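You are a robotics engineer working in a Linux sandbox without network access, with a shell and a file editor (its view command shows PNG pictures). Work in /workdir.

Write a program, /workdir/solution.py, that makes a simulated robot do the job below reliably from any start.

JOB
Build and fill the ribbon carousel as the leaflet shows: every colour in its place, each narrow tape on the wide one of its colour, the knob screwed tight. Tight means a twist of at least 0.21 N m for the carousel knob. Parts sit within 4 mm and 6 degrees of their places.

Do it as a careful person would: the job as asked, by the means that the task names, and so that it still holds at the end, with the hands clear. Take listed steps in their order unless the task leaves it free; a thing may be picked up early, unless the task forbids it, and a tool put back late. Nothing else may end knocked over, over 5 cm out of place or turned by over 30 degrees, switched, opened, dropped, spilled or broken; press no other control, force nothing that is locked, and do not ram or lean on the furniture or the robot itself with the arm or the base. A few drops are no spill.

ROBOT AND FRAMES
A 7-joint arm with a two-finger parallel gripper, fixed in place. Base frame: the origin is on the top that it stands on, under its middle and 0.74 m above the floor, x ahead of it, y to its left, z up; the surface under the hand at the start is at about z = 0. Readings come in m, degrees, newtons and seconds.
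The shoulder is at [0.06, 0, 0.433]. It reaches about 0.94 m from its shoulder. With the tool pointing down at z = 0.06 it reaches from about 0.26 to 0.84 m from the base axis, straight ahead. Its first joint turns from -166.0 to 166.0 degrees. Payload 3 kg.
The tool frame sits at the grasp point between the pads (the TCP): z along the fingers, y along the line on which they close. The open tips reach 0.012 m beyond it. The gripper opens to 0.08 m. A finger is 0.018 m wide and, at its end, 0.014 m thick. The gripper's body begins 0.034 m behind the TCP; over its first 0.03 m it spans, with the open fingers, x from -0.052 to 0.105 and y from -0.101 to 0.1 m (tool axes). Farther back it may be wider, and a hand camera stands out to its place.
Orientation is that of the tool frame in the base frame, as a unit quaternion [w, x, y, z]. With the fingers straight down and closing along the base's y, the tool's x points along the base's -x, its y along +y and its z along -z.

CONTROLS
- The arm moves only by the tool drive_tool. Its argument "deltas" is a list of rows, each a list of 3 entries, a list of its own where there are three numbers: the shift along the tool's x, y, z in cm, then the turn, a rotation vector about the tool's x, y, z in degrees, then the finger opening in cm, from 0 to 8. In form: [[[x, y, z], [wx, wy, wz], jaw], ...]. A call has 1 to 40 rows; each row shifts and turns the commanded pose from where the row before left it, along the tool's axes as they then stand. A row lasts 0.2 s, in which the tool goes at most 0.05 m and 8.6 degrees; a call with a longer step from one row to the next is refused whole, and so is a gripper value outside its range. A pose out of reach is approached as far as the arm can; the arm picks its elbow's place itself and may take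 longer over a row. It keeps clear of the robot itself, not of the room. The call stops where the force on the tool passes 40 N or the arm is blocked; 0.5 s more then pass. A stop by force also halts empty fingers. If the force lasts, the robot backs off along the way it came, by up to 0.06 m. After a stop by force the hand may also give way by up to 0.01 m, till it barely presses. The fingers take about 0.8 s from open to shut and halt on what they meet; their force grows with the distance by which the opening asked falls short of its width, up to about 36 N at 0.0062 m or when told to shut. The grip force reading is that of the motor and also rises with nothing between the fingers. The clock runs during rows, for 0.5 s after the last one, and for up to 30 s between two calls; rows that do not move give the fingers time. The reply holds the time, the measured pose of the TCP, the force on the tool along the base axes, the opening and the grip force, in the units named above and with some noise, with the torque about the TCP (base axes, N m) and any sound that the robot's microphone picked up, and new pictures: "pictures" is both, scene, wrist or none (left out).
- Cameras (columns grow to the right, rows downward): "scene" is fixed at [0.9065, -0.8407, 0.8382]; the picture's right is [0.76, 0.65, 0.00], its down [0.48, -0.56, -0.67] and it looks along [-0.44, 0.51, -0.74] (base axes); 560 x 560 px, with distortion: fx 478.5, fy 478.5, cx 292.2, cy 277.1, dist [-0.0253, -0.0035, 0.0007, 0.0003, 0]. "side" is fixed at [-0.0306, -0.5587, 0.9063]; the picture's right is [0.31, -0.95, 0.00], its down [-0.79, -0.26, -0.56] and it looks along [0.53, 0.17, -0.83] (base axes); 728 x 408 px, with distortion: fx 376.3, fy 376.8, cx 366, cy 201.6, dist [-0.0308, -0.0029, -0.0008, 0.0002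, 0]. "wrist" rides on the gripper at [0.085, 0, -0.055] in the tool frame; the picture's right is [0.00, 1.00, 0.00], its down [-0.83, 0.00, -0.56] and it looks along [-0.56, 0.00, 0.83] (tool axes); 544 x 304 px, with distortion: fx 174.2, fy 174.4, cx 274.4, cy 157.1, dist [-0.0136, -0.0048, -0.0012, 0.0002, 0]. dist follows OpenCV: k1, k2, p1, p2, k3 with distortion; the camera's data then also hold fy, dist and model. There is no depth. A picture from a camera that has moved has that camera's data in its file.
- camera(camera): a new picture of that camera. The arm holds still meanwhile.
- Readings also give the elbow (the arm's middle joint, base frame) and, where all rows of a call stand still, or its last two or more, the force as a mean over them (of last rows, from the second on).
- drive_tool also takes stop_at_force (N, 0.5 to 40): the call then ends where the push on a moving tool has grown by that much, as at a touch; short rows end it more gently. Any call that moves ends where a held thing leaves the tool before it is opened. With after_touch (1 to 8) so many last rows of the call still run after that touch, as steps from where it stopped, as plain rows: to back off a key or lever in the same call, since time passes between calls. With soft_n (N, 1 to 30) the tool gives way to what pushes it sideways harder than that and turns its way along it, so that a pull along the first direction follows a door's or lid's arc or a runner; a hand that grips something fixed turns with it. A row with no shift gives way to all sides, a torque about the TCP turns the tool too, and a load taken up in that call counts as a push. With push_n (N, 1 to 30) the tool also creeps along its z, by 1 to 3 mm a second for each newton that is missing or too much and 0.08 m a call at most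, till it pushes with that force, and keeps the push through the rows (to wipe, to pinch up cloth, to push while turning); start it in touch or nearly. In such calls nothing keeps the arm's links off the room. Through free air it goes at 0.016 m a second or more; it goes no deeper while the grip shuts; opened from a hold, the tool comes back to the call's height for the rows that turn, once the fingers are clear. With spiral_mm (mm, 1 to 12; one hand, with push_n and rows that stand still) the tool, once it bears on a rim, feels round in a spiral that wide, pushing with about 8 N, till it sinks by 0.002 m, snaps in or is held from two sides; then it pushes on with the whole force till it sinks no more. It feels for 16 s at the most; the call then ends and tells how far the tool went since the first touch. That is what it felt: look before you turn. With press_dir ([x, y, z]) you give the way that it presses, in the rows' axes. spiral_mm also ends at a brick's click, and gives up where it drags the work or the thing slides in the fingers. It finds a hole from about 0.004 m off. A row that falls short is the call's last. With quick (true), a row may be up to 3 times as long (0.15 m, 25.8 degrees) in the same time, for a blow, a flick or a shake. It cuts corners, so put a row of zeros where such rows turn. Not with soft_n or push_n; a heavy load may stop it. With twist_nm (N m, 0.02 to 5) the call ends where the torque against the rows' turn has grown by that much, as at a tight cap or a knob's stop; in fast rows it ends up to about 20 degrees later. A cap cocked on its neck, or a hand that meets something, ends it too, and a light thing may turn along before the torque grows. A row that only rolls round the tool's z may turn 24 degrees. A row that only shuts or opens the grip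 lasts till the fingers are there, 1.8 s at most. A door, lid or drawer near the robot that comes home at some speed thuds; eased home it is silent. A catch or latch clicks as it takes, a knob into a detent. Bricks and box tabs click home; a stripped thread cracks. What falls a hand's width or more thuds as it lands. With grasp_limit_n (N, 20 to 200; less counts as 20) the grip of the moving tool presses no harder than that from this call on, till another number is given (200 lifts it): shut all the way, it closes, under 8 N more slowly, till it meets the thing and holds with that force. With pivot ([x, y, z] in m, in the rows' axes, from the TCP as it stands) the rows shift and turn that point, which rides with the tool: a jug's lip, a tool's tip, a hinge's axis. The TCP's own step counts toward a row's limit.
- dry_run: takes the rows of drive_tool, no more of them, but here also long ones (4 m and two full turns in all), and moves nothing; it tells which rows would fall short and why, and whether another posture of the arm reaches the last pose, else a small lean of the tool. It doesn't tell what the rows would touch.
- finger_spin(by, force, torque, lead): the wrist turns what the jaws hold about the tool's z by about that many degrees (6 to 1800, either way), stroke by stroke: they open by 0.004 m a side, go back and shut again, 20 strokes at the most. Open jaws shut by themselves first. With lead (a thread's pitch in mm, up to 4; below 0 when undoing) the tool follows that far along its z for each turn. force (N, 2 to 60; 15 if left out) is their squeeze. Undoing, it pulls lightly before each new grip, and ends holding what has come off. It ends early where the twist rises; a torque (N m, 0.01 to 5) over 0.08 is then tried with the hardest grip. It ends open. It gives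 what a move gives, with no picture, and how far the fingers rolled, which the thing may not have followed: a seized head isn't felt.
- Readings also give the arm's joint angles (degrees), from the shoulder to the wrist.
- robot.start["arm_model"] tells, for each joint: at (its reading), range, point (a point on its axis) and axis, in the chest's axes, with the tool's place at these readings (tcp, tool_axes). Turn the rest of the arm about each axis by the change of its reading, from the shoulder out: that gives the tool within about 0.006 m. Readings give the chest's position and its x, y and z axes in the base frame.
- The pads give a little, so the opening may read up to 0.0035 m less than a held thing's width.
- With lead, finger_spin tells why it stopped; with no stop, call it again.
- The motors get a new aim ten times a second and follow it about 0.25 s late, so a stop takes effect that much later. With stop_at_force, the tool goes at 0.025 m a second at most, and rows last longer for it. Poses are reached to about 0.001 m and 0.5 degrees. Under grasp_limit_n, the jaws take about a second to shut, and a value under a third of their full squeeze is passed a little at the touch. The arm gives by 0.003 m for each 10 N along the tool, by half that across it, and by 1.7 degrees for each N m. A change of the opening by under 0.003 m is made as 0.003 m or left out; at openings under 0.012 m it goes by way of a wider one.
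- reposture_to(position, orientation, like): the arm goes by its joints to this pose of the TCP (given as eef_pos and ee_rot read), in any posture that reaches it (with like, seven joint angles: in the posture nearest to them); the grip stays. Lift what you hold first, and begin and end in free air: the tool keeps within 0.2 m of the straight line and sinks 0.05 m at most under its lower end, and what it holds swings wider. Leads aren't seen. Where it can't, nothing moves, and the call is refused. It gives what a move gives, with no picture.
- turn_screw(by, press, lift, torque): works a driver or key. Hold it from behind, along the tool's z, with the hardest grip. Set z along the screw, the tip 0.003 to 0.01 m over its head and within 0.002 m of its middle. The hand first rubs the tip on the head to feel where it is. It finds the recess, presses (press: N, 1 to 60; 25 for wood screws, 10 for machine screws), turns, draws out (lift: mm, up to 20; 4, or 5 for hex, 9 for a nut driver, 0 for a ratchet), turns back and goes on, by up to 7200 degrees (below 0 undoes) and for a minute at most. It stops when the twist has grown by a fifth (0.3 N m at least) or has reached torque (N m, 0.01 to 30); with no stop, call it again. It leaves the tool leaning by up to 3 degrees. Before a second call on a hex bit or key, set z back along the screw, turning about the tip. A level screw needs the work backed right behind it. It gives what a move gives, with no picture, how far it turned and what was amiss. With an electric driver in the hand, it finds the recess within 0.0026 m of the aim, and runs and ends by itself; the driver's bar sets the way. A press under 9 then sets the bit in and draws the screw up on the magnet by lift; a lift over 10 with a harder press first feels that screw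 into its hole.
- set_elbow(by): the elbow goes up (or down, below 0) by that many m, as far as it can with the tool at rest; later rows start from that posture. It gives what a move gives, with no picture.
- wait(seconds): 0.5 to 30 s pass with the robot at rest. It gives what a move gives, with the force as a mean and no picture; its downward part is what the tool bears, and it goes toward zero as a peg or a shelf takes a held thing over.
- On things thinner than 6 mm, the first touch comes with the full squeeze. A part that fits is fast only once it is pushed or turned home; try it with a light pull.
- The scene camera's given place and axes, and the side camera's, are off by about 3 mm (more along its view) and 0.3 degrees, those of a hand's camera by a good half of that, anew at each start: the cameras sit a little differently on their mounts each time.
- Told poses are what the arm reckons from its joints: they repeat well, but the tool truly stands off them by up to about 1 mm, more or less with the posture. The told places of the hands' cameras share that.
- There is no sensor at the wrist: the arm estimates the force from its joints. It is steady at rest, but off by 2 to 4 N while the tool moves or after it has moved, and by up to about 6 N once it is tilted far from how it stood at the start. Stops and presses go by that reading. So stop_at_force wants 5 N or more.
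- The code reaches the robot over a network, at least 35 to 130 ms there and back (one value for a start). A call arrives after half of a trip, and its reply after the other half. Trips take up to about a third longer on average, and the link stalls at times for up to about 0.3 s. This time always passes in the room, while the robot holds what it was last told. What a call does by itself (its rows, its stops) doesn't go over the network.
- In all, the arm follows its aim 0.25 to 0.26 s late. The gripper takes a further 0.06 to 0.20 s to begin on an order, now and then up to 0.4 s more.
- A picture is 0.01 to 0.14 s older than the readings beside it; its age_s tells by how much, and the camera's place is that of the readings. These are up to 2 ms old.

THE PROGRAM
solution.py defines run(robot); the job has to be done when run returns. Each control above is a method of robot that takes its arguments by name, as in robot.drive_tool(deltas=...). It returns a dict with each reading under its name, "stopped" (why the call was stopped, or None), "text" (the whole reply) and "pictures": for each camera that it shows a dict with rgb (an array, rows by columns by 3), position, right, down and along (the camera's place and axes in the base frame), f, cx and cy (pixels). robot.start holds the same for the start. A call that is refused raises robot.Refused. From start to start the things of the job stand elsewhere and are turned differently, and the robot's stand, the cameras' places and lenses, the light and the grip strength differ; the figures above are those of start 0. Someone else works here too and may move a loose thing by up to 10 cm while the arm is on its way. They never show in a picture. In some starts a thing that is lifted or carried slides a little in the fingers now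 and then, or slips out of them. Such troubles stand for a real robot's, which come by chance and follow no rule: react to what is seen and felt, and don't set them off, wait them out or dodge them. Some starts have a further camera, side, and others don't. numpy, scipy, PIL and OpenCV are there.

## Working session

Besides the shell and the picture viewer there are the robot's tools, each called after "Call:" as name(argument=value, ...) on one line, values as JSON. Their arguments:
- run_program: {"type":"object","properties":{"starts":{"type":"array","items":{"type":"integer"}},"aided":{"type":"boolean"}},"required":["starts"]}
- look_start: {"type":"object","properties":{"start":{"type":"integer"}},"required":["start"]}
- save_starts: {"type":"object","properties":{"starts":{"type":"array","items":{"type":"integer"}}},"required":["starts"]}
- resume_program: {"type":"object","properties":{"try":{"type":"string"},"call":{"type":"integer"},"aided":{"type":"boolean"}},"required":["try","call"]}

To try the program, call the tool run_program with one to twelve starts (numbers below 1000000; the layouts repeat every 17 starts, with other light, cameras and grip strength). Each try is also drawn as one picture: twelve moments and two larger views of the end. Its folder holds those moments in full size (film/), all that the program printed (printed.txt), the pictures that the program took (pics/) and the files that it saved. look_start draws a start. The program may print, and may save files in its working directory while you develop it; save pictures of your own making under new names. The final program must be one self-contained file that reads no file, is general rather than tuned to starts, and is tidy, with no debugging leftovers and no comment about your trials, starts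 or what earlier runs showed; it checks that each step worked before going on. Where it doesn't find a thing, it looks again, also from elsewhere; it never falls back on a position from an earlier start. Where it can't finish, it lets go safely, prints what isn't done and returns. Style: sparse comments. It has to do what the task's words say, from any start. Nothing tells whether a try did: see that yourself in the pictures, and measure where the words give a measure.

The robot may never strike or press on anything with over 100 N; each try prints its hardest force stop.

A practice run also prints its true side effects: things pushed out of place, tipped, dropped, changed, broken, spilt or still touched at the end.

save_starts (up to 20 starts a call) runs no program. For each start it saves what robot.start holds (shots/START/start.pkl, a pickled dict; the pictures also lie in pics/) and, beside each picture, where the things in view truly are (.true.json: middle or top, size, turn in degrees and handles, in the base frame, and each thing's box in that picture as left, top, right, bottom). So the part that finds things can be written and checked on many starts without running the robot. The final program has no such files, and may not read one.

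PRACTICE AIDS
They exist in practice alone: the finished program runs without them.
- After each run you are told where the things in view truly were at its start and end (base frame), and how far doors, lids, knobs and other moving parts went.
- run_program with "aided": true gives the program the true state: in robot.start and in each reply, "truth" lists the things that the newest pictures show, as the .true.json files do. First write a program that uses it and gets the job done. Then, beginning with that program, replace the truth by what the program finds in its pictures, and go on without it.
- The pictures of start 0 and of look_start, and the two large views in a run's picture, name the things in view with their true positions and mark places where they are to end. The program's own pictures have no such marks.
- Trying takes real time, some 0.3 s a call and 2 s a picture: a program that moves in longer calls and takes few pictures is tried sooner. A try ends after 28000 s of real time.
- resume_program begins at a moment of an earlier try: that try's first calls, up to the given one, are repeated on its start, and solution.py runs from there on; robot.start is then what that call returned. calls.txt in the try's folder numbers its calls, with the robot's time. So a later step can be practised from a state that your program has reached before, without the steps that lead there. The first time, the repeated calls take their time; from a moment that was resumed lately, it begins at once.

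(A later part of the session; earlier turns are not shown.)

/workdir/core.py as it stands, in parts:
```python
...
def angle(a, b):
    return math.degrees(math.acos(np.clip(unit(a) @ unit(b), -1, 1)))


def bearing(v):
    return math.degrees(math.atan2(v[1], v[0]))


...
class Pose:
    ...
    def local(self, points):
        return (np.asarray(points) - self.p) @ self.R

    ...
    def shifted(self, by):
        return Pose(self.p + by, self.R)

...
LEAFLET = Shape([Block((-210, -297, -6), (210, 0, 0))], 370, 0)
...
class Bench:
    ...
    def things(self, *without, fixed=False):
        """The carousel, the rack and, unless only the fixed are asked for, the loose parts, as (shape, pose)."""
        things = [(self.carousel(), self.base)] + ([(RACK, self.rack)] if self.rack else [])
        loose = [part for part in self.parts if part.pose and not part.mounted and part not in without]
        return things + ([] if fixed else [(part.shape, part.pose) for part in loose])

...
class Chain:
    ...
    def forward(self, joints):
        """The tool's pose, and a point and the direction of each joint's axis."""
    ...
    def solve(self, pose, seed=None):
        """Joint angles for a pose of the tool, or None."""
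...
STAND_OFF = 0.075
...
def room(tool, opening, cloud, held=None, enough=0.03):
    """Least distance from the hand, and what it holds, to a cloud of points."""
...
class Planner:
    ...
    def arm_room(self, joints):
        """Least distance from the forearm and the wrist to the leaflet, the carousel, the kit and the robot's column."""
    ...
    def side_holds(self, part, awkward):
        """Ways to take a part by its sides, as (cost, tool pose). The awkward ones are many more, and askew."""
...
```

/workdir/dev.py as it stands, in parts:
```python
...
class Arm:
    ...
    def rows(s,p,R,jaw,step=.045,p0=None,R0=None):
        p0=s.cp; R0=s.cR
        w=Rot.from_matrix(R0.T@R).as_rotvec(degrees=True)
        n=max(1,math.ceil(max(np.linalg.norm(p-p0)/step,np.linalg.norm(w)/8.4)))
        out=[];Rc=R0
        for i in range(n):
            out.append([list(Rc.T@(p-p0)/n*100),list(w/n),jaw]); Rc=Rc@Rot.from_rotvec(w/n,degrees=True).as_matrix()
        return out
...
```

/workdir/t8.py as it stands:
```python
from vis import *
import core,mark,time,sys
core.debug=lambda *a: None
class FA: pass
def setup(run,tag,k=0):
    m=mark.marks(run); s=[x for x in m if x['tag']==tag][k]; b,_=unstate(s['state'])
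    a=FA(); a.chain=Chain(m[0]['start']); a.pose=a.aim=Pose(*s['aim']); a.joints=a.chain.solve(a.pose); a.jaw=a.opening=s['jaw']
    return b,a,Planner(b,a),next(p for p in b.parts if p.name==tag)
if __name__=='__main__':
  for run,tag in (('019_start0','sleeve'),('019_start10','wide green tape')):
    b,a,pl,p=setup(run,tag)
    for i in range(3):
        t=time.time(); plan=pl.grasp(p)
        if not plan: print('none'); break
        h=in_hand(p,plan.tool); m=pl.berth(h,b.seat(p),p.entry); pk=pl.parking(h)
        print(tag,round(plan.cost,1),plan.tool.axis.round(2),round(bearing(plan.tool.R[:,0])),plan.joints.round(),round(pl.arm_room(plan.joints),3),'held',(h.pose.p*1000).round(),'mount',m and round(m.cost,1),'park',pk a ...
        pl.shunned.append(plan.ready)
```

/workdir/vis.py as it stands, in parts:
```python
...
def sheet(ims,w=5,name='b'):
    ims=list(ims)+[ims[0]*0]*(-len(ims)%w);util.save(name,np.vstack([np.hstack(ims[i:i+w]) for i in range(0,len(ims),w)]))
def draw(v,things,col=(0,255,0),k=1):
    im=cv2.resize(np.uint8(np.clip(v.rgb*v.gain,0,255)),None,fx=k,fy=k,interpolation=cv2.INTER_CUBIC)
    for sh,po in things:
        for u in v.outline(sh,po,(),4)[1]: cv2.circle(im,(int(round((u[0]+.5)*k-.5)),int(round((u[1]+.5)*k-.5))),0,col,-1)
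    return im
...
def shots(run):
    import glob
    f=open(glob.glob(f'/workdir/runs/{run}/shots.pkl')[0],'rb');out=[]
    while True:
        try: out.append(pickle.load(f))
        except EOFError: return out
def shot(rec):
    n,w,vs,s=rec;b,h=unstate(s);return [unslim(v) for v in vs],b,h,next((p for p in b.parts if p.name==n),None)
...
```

View /workdir/view/b.png

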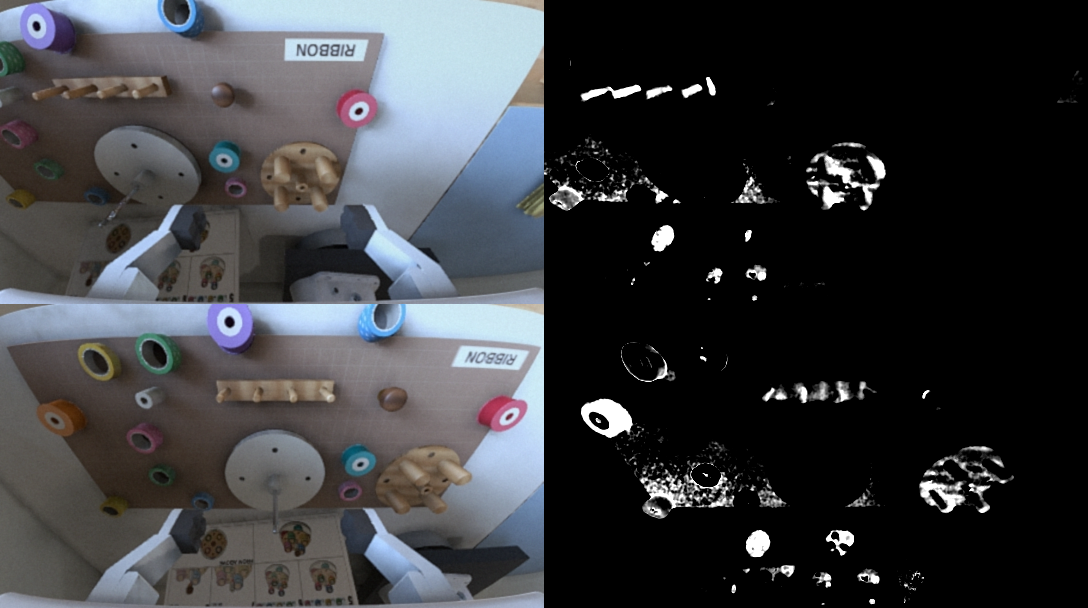

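```bash
cd /workdir && sed -n 93,165p runs/035_start62/log.txt | cut -c1-180; sed -n 329,345p runs/035_start62/log.txt | cut -c1-180; cat > t36.py <<'EOF'
from vis import *
import core
r=shots('035_start53')
ims=[]
for i in (66,67):
    vs,b,h,p=shot(r[i]); ims.append(draw(vs[0],b.things()+[(LEAFLET,b.leaflet)]))
sheet(ims,2)
print(b.mat.local([.673,.556,0]), b.leaflet.local([.673,.556,0]))
EOF
python3 t36.py
```

```text
== orange spool call 95 t 170.4
 grasp orange spool 2.597 [0.0, 0.0, -1.0] -0.0
route 2 [[0.671, 0.129, 0.122], [0.761, 0.223, 0.106]] [18.0, 60.0, -0.0, 75.0, -0.0, 46.0, -162.0]
  spot orange spool 0.931 [-0.06, -1.22, -0.18] [0.7606, 0.2215, 0.0094] 0.043
 grasp orange spool 2.597 [0.0, -0.0, -1.0] 0.0
  spot orange spool 0.902 [-0.3797, 0.2418, 0.3185] [0.7602, 0.2217, 0.0098] 0.045
  force 33.1
  closed 0.051 0.052 [-0.02, 0.0, 20.74]
 berth 0.665 -104.539
route 2 [[0.44, 0.053, 0.224], [0.44, 0.053, 0.114]] [8.0, 21.0, 0.0, 156.0, 0.0, 4.0, -68.0]
  held 0.831 [-1.57, 0.14, -0.16] [-0.0, 0.39, 0.0]
  base 0.647 [1.63, -0.02, 0.0] 0.901
  gap [0.61, 0.44, 43.04] 0.0
  spiral None
  gap [-0.99, 1.74, 42.54] 0.0
   OFF [-0.6, 1.0, -2.9]
 berth 0.536 -103.638
route 1 [[0.442, 0.05, 0.114]] [6.0, 21.0, 1.0, 155.0, 1.0, 3.0, -70.0]
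  held 0.836 [-0.1549, 0.0399, 0.0559] [0.0, 0.02, -0.0]
  base 0.667 [-0.16, -0.14, 0.0] 0.228
  gap [0.18, -0.29, 43.08] 0.0
  spiral None
  gap [0.28, 2.11, 42.78] 0.0
   OFF [-1.4, -0.3, -3.0]
 berth 0.528 -103.41
route 1 [[0.442, 0.05, 0.114]] [6.0, 21.0, 1.0, 155.0, 1.0, 3.0, -70.0]
  held 0.837 [0.0, 0.02, -0.01] [-0.0, -0.01, 0.0]
  base 0.653 [-0.26, -0.02, 0.0] 0.209
  gap [0.45, 0.48, 42.89] 0.0
  spiral None
  gap [-1.35, 2.08, 42.49] 0.0
   OFF [-0.4, -1.0, -2.7]
route 2 [[0.449, -0.013, 0.128], [0.445, -0.079, 0.1]] [-13.0, 24.0, 1.0, 153.0, 1.0, 2.0, -88.0]
  held 0.839 [-0.07, -0.03, 0.01] [-0.0, -0.04, 0.0]
== orange spool call 130 t 262.7
 grasp orange spool 2.456 [0.0, 0.0, -1.0] -110.0
route 1 [[0.446, -0.077, 0.105]] [-11.0, 23.0, -0.0, 153.0, -0.0, 3.0, -81.0]
  spot orange spool 0.773 [0.52, -0.97, -0.05] [0.4462, -0.0778, 0.0089] 0.043
 grasp orange spool 2.443 [0.0, -0.0, -1.0] -110.0
  spot orange spool 0.877 [0.2171, 0.1704, 0.1973] [0.4464, -0.0776, 0.0091] 0.12
  force 32.8
  closed 0.051 0.052 [0.0, -0.0, 20.65]
 berth 0.541 -103.201
route 1 [[0.443, 0.052, 0.114]] [8.0, 21.0, -1.0, 155.0, -0.0, 4.0, -69.0]
  held 0.832 [-0.35, 0.16, -0.19] [0.03, 0.15, 0.0]
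  base 0.633 [0.02, -0.26, 0.0] 0.058
  gap [0.86, 0.18, 42.83] 0.0
  spiral None
  gap [2.56, 2.08, 42.83] 0.0
   OFF [-1.2, -0.7, -3.1]
 berth 0.557 -103.144
route 1 [[0.443, 0.051, 0.113]] [8.0, 21.0, -0.0, 155.0, -0.0, 4.0, -69.0]
  held 0.826 [-0.0, 0.02, 0.0] [0.02, -0.04, 0.0]
  base 0.646 [0.04, 0.02, 0.0] -0.009
  gap [0.91, 0.25, 42.83] 0.0
  spiral None
  gap [-2.29, 1.75, 42.43] 0.0
   OFF [-0.6, -1.1, -2.4]
 berth 0.565 -103.153
route 1 [[0.443, 0.051, 0.113]] [8.0, 21.0, -0.0, 155.0, -0.0, 4.0, -69.0]
  held 0.83 [-0.02, -0.01, -0.03] [0.01, 0.03, 0.0]
  base 0.646 [-0.11, -0.1, 0.0] 0.018
  gap [0.51, 0.09, 43.05] 0.0
  spiral None
  gap [-0.69, 1.99, 42.35] 0.0
   OFF [-0.7, -0.3, -2.6]
route 2 [[0.449, -0.012, 0.128], [0.446, -0.077, 0.099]] [-11.0, 24.0, -0.0, 153.0, -0.0, 3.0, -86.0]
  held 0.828 [-0.07, 0.01, 0.02] [0.01, -0.02, 0.0]
== orange spool call 162 t 348.5
 grasp orange spool 2.453 [0.0, 0.0, -1.0] -110.0
route 1 [[0.446, -0.077, 0.105]] [-11.0, 23.0, -0.0, 153.0, -0.0, 3.0, -81.0]
  spot orange spool 0.782 [1.0, -1.1, -0.27] [0.4466, -0.0779, 0.0087] 0.031
 grasp orange spool 2.442 [0.0, -0.0, -1.0] -110.0
== orange spool call 322 t 753.0
 grasp orange spool 2.715 [0.0, 0.0, -1.0] 70.0
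route 2 [[0.581, 0.016, 0.211], [0.446, -0.077, 0.105]] [-11.0, 23.0, -0.0, 153.0, -0.0, 3.0, 99.0]
  spot orange spool 0.864 [0.42, -0.96, -0.14] [0.446, -0.0778, 0.0089] 0.025
 grasp orange spool 2.621 [-0.0, -0.0, -1.0] 70.0
  spot orange spool 0.894 [-0.2266, -0.4389, 0.3409] [0.4458, -0.0782, 0.0092] 0.132
  force 32.9
  closed 0.051 0.052 [-0.05, 0.0, 21.0]
 berth 0.616 -164.437
route 2 [[0.369, -0.01, 0.135], [0.441, 0.051, 0.114]] [8.0, 21.0, 0.0, 156.0, 0.0, 3.0, -8.0]
  held 0.752 [-0.98, 0.17, -0.07] [-0.02, 0.15, 0.0]
  base 0.733 [-0.02, 1.95, 0.0] -0.314
  gap [-0.02, 0.22, 1.47] 0.0
  gap [-0.02, 0.22, 1.47] 0.0
  base 0.546 [0.54, 0.44, 0.0] 0.044
  after 0.84 [-0.5861, -0.0267, 0.6142] 0.22
== deck call 339 t 783.5
[ 0.35782613  0.18591486 -0.009     ] [ 0.41942797 -0.24826332 -0.09565112]
```

View /workdir/view/b.png

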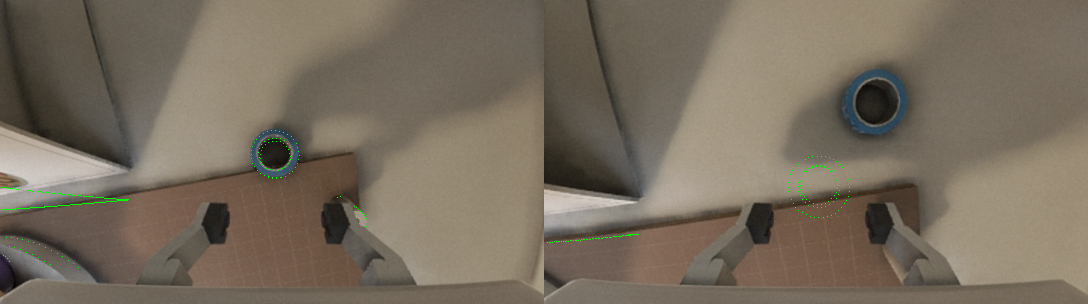

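```bash
cd /workdir && sed -n 1,92p runs/035_start62/log.txt | cut -c1-150 | grep -v "route\|force\|closed\|grasp"; sed -n 496,545p runs/035_start62/log.txt | cut -c1-180; grep -h calibrated runs/03[15]*/log.txt; sed -n 100,112p runs/035_start62/calls.txt
```

```text
calibrated [-1.18, -1.89, 3.26] [-0.04, 0.07, -0.08] [0.4841, 0.0971, 0.009] [13.14, 2.99, 0.01] [0.74, 0.71, 0.67] [1.02, 1.01, 0.96]
stock deck [0.56, 0.11, 0.09] 0.561
stock narrow blue tape [0.6, 0.44, 0.13] 0.442
  rack 0.583 None
== dowel 1 call 12 t 19.0
  rack 0.641 [-0.8348, -0.4254, 0.7317]
  rack 0.657 [-0.63, -0.47, 1.4]
 berth 0.248 5.245
  held 0.805 [-0.82, 0.12, -0.78] [0.0, 0.29, -0.0]
  base 0.587 [-0.04, -1.12, -0.01] -0.16
  gap [0.02, 0.56, 15.08] 0.0
  spiral stopped in row 2: it sank and bears again, or is held from two sides; the commanded pose is now the measured one
  gap [0.32, 1.56, 0.88] 0.0
  base 0.6 [0.22, 0.55, 0.0] -0.062
  after 0.801 [-0.05, 0.32, 0.85] 0.186
== dowel 2 call 29 t 75.8
  rack 0.65 [1.13, 0.35, 0.45]
  rack 0.619 [-0.1753, 0.1309, 0.9008]
 berth 0.497 175.023
  held 0.781 [-1.11, 0.13, -1.02] [-0.02, 0.37, 0.0]
  base 0.746 [0.75, 0.3, 0.0] 0.331
  gap [-0.28, -0.1, 15.32] 0.0
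  spiral stopped in row 2: it sank and bears again, or is held from two sides; the commanded pose is now the measured one
  gap [-1.28, 1.2, 0.62] 0.0
  base 0.767 [-0.11, 0.17, 0.0] 0.204
  after 0.794 [-0.05, 0.57, 0.05] 0.022
== dowel 3 call 46 t 106.3
  rack 0.847 [-0.3077, 0.3252, 0.8205]
  rack 0.867 [0.09, -0.23, 0.82]
 berth 0.197 -174.442
  held 0.779 [-0.68, 0.14, -0.71] [0.0, 0.27, -0.0]
  base 0.667 [-1.12, 0.85, 0.0] -0.431
  gap [0.06, -0.5, 0.41] 0.0
  gap [0.06, -0.5, 0.41] 0.0
  base 0.71 [0.27, 0.17, 0.0] -0.014
  after 0.796 [-0.04, -0.42, 0.07] 0.045
== dowel 4 call 63 t 127.1
  rack 0.81 [0.3981, -0.6951, 0.6999]
  rack 0.781 [-0.14, 0.06, 1.08]
 berth 0.127 -84.887
  held 0.834 [-0.75, 0.16, -0.82] [-0.02, 0.33, -0.0]
  base 0.644 [-0.4, -1.37, 0.0] 0.114
  gap [-0.02, 0.25, 0.63] 0.0
  gap [-0.02, 0.25, 0.63] 0.0
  base 0.664 [-0.12, 0.53, 0.0] 0.045
  after 0.813 [0.3011, -0.0222, 0.1892] 0.16
== teal spool call 80 t 148.0
  spot teal spool 0.9 [-0.1, -1.44, 0.02] [0.6148, -0.0808, 0.009] 0.034
  spot teal spool 0.9 [0.1448, 0.1401, 0.4242] [0.6149, -0.0806, 0.0094] 0.096
 berth 0.369 -74.728
  held 0.828 [-0.83, 0.1, -0.17] [0.02, -0.19, 0.0]
  base 0.767 [0.13, -0.64, 0.0] 0.202
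  gap [0.23, 0.17, 1.66] 0.0
  gap [0.23, 0.17, 1.66] 0.0
  base 0.575 [0.13, 0.4, 0.0] -0.014
  after 0.915 [0.8541, -0.0342, 0.5732] 0.224
== sleeve call 493 t 1044.4
 grasp sleeve 0.64 [-0.0, -0.0, -1.0] 20.0
route 1 [[0.617, 0.187, 0.108]] [19.0, 39.0, -0.0, 116.0, -0.0, 25.0, -181.0]
  spot sleeve 0.874 [0.27, -1.63, -0.18] [0.6175, 0.1854, 0.009] 0.028
 grasp sleeve 0.59 [-0.0, -0.0, -1.0] 20.0
  spot sleeve 0.788 [-0.4305, 0.1989, 0.215] [0.6171, 0.1856, 0.0092] 0.05
  force 33.0
  closed 0.021 0.022 [-0.11, 0.0, 23.73]
 berth 0.588 -45.721
route 2 [[0.559, 0.14, 0.18], [0.485, 0.096, 0.188]] [13.0, 11.0, -0.0, 149.0, -0.0, 20.0, -121.0]
  held 0.643 [-1.04, 0.19, -0.52] [0.01, 0.26, -0.0]
  base 0.671 [-0.07, 0.55, 0.0] -0.054
  gap [0.31, 0.07, 46.0] 0.0
  spiral stopped in row 2: it sank and bears again, or is held from two sides; the commanded pose is now the measured one
  gap [-1.89, 0.57, 1.1] 0.0
  base 0.632 [-0.02, -0.21, 0.0] 0.05
  after 0.847 [-0.15, -0.1693, 0.6362] 0.136
== knob call 510 t 1070.7
 grasp knob 0.126 [0.0, -0.0, -1.0] -100.0
route 1 [[0.435, -0.257, 0.108]] [-34.0, 27.0, -0.0, 143.0, -0.0, 10.0, -114.0]
  spot knob 0.701 [-2.49, -0.34, 0.31] [0.4321, -0.257, 0.009] 0.018
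 grasp knob 0.099 [0.0, -0.0, -1.0] -100.0
  spot knob 0.57 [-0.11, -0.29, 0.96] [0.432, -0.2573, 0.0099] 0.018
  force 33.3
  closed 0.03 0.031 [-0.36, 0.0, 24.68]
 berth 0.099 -75.726
route 2 [[0.498, -0.086, 0.175], [0.485, 0.096, 0.189]] [13.0, 11.0, 0.0, 149.0, 0.0, 20.0, -92.0]
  held 0.721 [-0.08, 0.19, -0.05] [-0.0, 0.14, 0.0]
  base 0.639 [-0.02, -0.04, 0.0] 0.09
  gap [-0.3, -0.65, 12.37] 8.5
  spiral stopped in row 2: it sank and bears again, or is held from two sides; the commanded pose is now the measured one
  gap [-1.9, -0.75, 8.87] 8.5
  spin None 1.0, 0.0], [0.0, 0.0, 1.0]] fingers rolled: 720.0 strokes: 5
  spun False 0.492 5.522 [-0.0, 0.0, 0.0]
  spin None 1.0, 0.0], [0.0, 0.0, 1.0]] fingers rolled: 720.0 strokes: 5
  spun False 0.476 3.369 [-0.0, 0.0, 0.0]
  spin None 1.0, 0.0], [0.0, 0.0, 1.0]] fingers rolled: 720.0 strokes: 5
  spun False 0.488 0.862 [-0.0, 0.0, 0.0]
  spin the twist at the wrist rose to the torque asked for stopped: the twist at the wrist rose to the torque asked for
  spun True 0.516 0.995 [-0.0, 0.0, 0.0]
  force 22.6
  wring 0.273 stopped in row 3: the torque grew by the amount asked; the commanded pose is now the measured one [-0.22, 0.3, -0.18] 22.0
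  tight True
  force 22.3
  wring None None [-0.04, 0.27, 0.17] 21.9
  base 0.608 [-0.23, 0.82, 0.0] -0.383
  after 0.63 [-0.7023, 0.3997, 0.2561] 0.219
== end call 551 t 1277.1
calibrated [1.2, -2.43, -0.86] [0.05, 0.08, 0.08] [0.2724, -0.3906, 0.009] [9.56, -10.56, 0.0] [0.66, 0.68, 0.7] [1.05, 0.99, 0.95]
calibrated [-0.03, -1.36, -2.29] [-0.1622, 0.0414, 0.0732] [0.4835, 0.0969, 0.009] [-1.36, -11.08, -0.0] [0.73, 0.68, 0.68] [0.99, 0.99, 1.01]
calibrated [1.49, 0.78, -1.16] [0.04, 0.07, 0.04] [0.3233, 0.3601, 0.009] [10.8, -3.74, -0.0] [0.75, 0.6, 0.62] [1.06, 0.98, 0.95]
calibrated [0.32, -2.63, 0.68] [-0.07, -0.03, -0.04] [0.5096, -0.2732, 0.009] [7.38, -7.08, 0.01] [0.7, 0.7, 0.65] [1.02, 1.0, 0.97]
calibrated [0.69, 0.49, 2.5] [-0.1099, 0.1718, 0.1597] [0.4105, -0.3232, 0.009] [5.7, -0.36, 0.0] [0.73, 0.66, 0.59] [0.93, 1.01, 1.06]
calibrated [-0.25, 0.27, -2.93] [-0.2486, 0.1061, 0.111] [0.5185, 0.1323, 0.009] [6.51, 1.2, -0.01] [0.69, 0.65, 0.69] [0.86, 1.02, 1.16]
calibrated [-1.18, 0.04, 0.33] [-0.2114, 0.0824, 0.0932] [0.2726, 0.4102, 0.009] [1.34, 16.87, 0.0] [0.74, 0.68, 0.66] [0.98, 1.0, 1.02]
calibrated [-0.62, -0.62, -0.22] [-0.09, 0.09, 0.06] [0.2723, -0.3898, 0.009] [4.21, -7.15, 0.0] [0.63, 0.68, 0.66] [1.0, 1.0, 0.99]
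calibrated [-0.18, -0.35, -4.85] [-0.1156, 0.0151, 0.0344] [0.5542, 0.168, 0.009] [-0.47, -1.34, -0.01] [0.71, 0.66, 0.68] [1.02, 0.99, 0.98]
calibrated [-1.24, 0.45, -0.33] [-0.09, 0.04, 0.09] [0.4831, 0.0976, 0.009] [2.42, 10.58, -0.0] [0.72, 0.69, 0.66] [0.98, 1.0, 1.01]
calibrated [2.32, -0.67, 1.29] [-0.21, -0.01, -0.02] [0.4599, -0.3224, 0.009] [7.93, -3.46, 0.0] [0.69, 0.66, 0.6] [1.03, 1.0, 0.96]
calibrated [0.92, 1.86, -4.35] [-0.17, 0.16, -0.09] [0.41, -0.3231, 0.009] [-11.67, -10.82, -0.01] [0.73, 0.69, 0.66] [0.99, 0.99, 1.01]
calibrated [0.51, -1.3, -1.28] [-0.01, -0.07, -0.04] [0.3224, 0.4094, 0.009] [16.37, -5.93, -0.0] [0.72, 0.64, 0.7] [0.97, 1.0, 1.03]
calibrated [0.28, 1.43, -1.88] [0.0, -0.02, -0.02] [0.4817, 0.0964, 0.009] [-0.67, -10.96, -0.01] [0.76, 0.69, 0.67] [0.98, 0.99, 1.02]
calibrated [-0.08, 0.14, 0.4] [-0.06, 0.06, -0.0] [0.272, -0.389, 0.009] [7.34, -8.01, 0.0] [0.69, 0.74, 0.72] [1.01, 0.99, 0.99]
calibrated [-1.18, -1.89, 3.26] [-0.04, 0.07, -0.08] [0.4841, 0.0971, 0.009] [13.14, 2.99, 0.01] [0.74, 0.71, 0.67] [1.02, 1.01, 0.96]
calibrated [-0.96, -0.12, 6.97] [-0.1175, 0.0329, 0.0201] [0.3234, 0.3597, 0.009] [5.3, -6.84, 0.01] [0.7, 0.66, 0.67] [1.0, 1.0, 0.99]
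calibrated [-0.23, -0.05, 1.33] [-0.1043, 0.2343, 0.135] [0.4096, -0.3232, 0.009] [-1.21, 1.27, 0.0] [0.74, 0.72, 0.72] [0.98, 0.99, 1.01]
100 180.3 s drive_tool
101 180.4 s camera
102 182.3 s drive_tool
103 184.0 s drive_tool
104 185.3 s drive_tool
105 188.9 s reposture_to
106 190.3 s reposture_to
107 190.4 s camera
108 191.4 s drive_tool
109 192.8 s drive_tool
110 210.0 s drive_tool
111 210.8 s drive_tool
112 211.7 s reposture_to
```

```bash
cd /workdir && cat > t37.py <<'EOF'
from t8 import *
import collections
b,a,pl,p=setup('035_start53','narrow blue tape',1)
print(p.pose.p)
cloud=b.cloud(p,near=p.pose.p); c=collections.Counter(); rows=[]
for cost,tool in pl.side_holds(p,False):
    there=a.chain.solve(tool)
    if there is None: c['ik']+=1; continue
    j=a.chain.solve(tool.shifted(-tool.axis*STAND_OFF),there)
    if j is None: c['ik2']+=1; continue
    rows.append((min(pl.arm_room(there),pl.arm_room(j)),cost,angle(tool.axis,-Z),bearing(tool.R[:,0]),there.round(),room(tool,.058,cloud)))
print(c,len(rows)); rows.sort(key=lambda r:-r[0])
for r in rows[:8]: print(np.round(r[:4],3),r[4],round(r[5],3))
j=rows[0][4]; _,pts,ax=a.chain.forward(j); print(b.mat.local(pts).round(3)); print(b.mat.local(b.leaflet([(-.21,0,0),(.21,0,0),(.21,-.297,0)])).round(3))
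EOF
python3 t37.py; cat t7.py | head -40; cat t13.py
```

```text
[ 6.73426534e-01  5.57580164e-01 -6.11525353e-05]
Counter({'ik': 858, 'ik2': 1}) 103
[-6.0000e-03  4.7380e+00  4.0029e+01  9.0002e+01] [31. 94. 20. 34. 27. 35. 97.] 0.016
[-8.0000e-03  5.1860e+00  4.6029e+01  9.0003e+01] [30. 93. 20. 36. 38. 34. 86.] 0.008
[-9.0000e-03  5.5690e+00  5.2029e+01  9.0003e+01] [29. 94. 24. 37. 44. 34. 78.] 0.0
[-2.3000e-02  3.7380e+00  4.0029e+01  7.9998e+01] [ 33.  90.  17.  43.  34.  24. 101.] 0.005
[-2.3000e-02  4.7380e+00  4.0029e+01  7.9998e+01] [ 33.  88.  17.  45.  34.  23. 100.] 0.005
[-2.4000e-02  3.8880e+00  3.0029e+01  7.9999e+01] [ 44.  92. -10.  34.  48.  37. 112.] 0.015
[-2.5000e-02  4.3270e+00  3.5029e+01  7.9998e+01] [ 35.  89.  12.  42.  30.  27. 109.] 0.01
[-2.6000e-02  4.1860e+00  4.6029e+01  7.9998e+01] [30. 90. 23. 45. 41. 21. 89.] 0.0
[[-0.469  0.226  0.424]
 [-0.469  0.226  0.424]
 [-0.163  0.15   0.402]
 [-0.161  0.178  0.325]
 [ 0.194  0.142  0.162]
 [ 0.194  0.142  0.162]
 [ 0.31   0.132  0.087]]
[[-0.266  0.271  0.256]
 [ 0.152  0.232  0.256]
 [ 0.139  0.098 -0.009]]
from vis import *
import core
def balls(chain,q):
    _,P,A=chain.forward(np.array(q,float))
    fore=[(P[5]+A[4]*a*MM+A[5]*b*MM,r*MM) for a,b,r in ((0,80,55),(-60,88,38),(-110,80,38),(-160,55,45),(-210,10,60),(-270,0,60),(0,0,55))]
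    fore+=[(P[6]+A[6]*a*MM,r*MM) for a,r in ((-140,50),(-85,50),(-30,48))]
    body=[(P[0]+Z*z*MM,r*MM) for z,r in ((-260,70),(-200,62),(-140,62),(-80,62))]+[(P[1]+A[1]*a*MM,.063) for a in (-65,0,65)]+[(P[1]+A[2]*a*MM,.062) for a in (80,140,200)]
    return fore,body
if __name__=='__main__':
    ims=[]
    for s in (0,10):
        st=util.load(s); c=Chain(st)
        if 0: print(c.points.round(3),c.axes.round(2),c.low,c.high)
        for cam in ('scene','side'):
            if cam not in st['pictures']: continue
            v=View(st['pictures'][cam]); im=np.uint8(v.rgb).copy()
            f,b=balls(c,st['joint angles'])
            for (p,r),col in [(x,(0,255,0)) for x in f]+[(x,(255,0,0)) for x in b]:
                u=v.project(p); cv2.circle(im,(int(u[0]),int(u[1])),int(r/v.pixel_size(p)),col,1)
            ims.append(cv2.copyMakeBorder(im,0,max(0,560-im.shape[0]),0,0,0)[:560])
    util.save('b',np.hstack(ims))
    c=Chain(util.load(0)); vs,b,h,p=shot(shots('019_start0')[-3]); cloud=b.cloud()
    for q in ([-21,61,-28,93,-37,11,-86],[-22,63,-27,90,-36,11,-87],[-16,63,-32,93,-41,10,-77],[-17,64,-32,93,-40,10,-78],[-10,67,-39,94,-46,10,-66]):
        f,_=balls(c,q); print(q,'cloud',[int((np.linalg.norm(cloud-p,axis=1).min()-r)*1000) for p,r in f])
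    c=Chain(util.load(10))
    for q in ([-29,14,18,174,-58,16,-153],[-26,18,13,172,-64,15,-147],[25,19,-25,172,-80,7,-76],[-79,15,0,169,0,-4,31],[-28,14,1,162,11,28,2]):
        f,bd=balls(c,q); D=np.array([[np.linalg.norm(p-o)-r-s for o,s in bd] for p,r in f]); tool=c.forward(np.array(q,float))[0]
        print(q,(D.min(1)*1000).astype(int),(D.min(0)*1000).astype(int),'hand',[int(1000*(room(tool,.058,o[None],enough=.2)-s)) for o,s in bd[:5]])
# plan every part of recorded layouts in order
from t8 import *
for run in sys.argv[1:]:
    b,a,pl,p=setup(run,'dowel 1'); out=[]; t=time.time()
    for p in b.parts:
        if p.pose:
            plan=pl.grasp(p)
            if not plan: out.append(f'{p.name} NONE')
            else:
                h=in_hand(p,plan.tool); m=pl.berth(h,b.seat(p),p.entry); p.pose=None
                if not m:
                    pk=pl.parking(h); out.append(f'{p.name} {plan.cost:.0f} slant{angle(h.pose.axis,-Z):.0f} park {pk and round(pk.cost,1)}')
                elif plan.cost>6: out.append(f'{p.name} {plan.cost:.0f}')
        else: out.append(f'{p.name} unseen')
        p.mounted,p.racked=True,False
    print(run,f'{time.time()-t:.0f}s','; '.join(out))
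```

View /workdir/runs/035_start53/film.png

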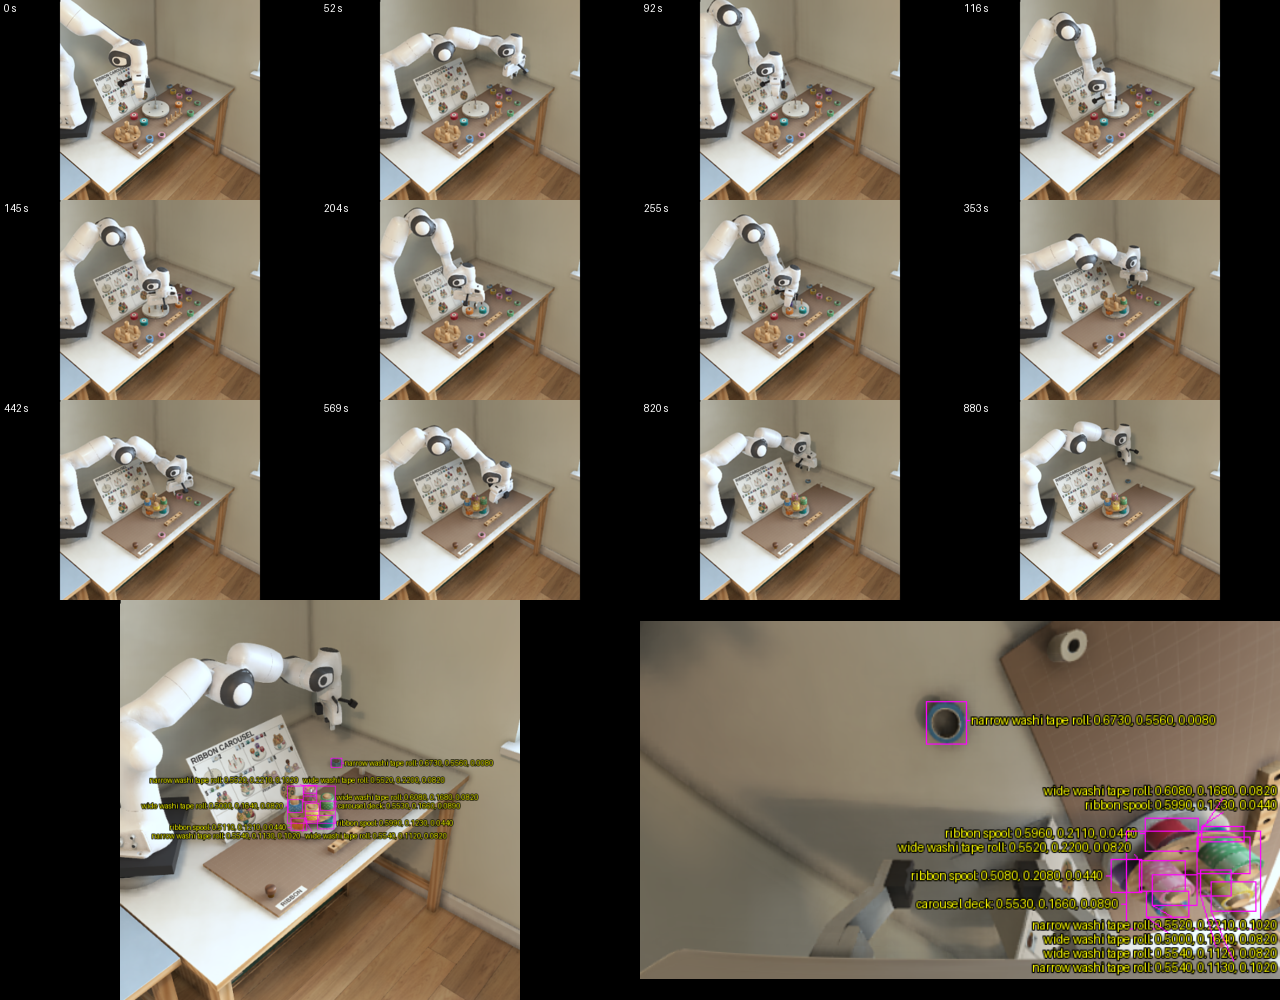

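```bash
cd /workdir && ls runs/035_start53/pics | head -5; cat > t38.py <<'EOF'
from vis import *
import core,sys
ims=[]
for run in sys.argv[1:]:
    r=shots(run); vs,b,h,p=shot(r[0])
    for i in (0,1,4): ims.append(draw(vs[i],[(LEAFLET,b.leaflet)]))
    print(b.mat.local(b.leaflet([(-.21,-.297,0),(.21,-.297,0)])).round(3))
sheet(ims,3)
EOF
python3 t38.py 035_start53 035_start52 035_start57
```

```text
000_scene.json
000_scene.png
000_side.json
000_side.png
000_wrist.json
[[-0.274  0.14  -0.009]
 [ 0.144  0.104 -0.009]]
[[-0.245  0.166 -0.009]
 [ 0.175  0.158 -0.009]]
[[-0.18   0.135 -0.009]
 [ 0.24   0.157 -0.009]]
```

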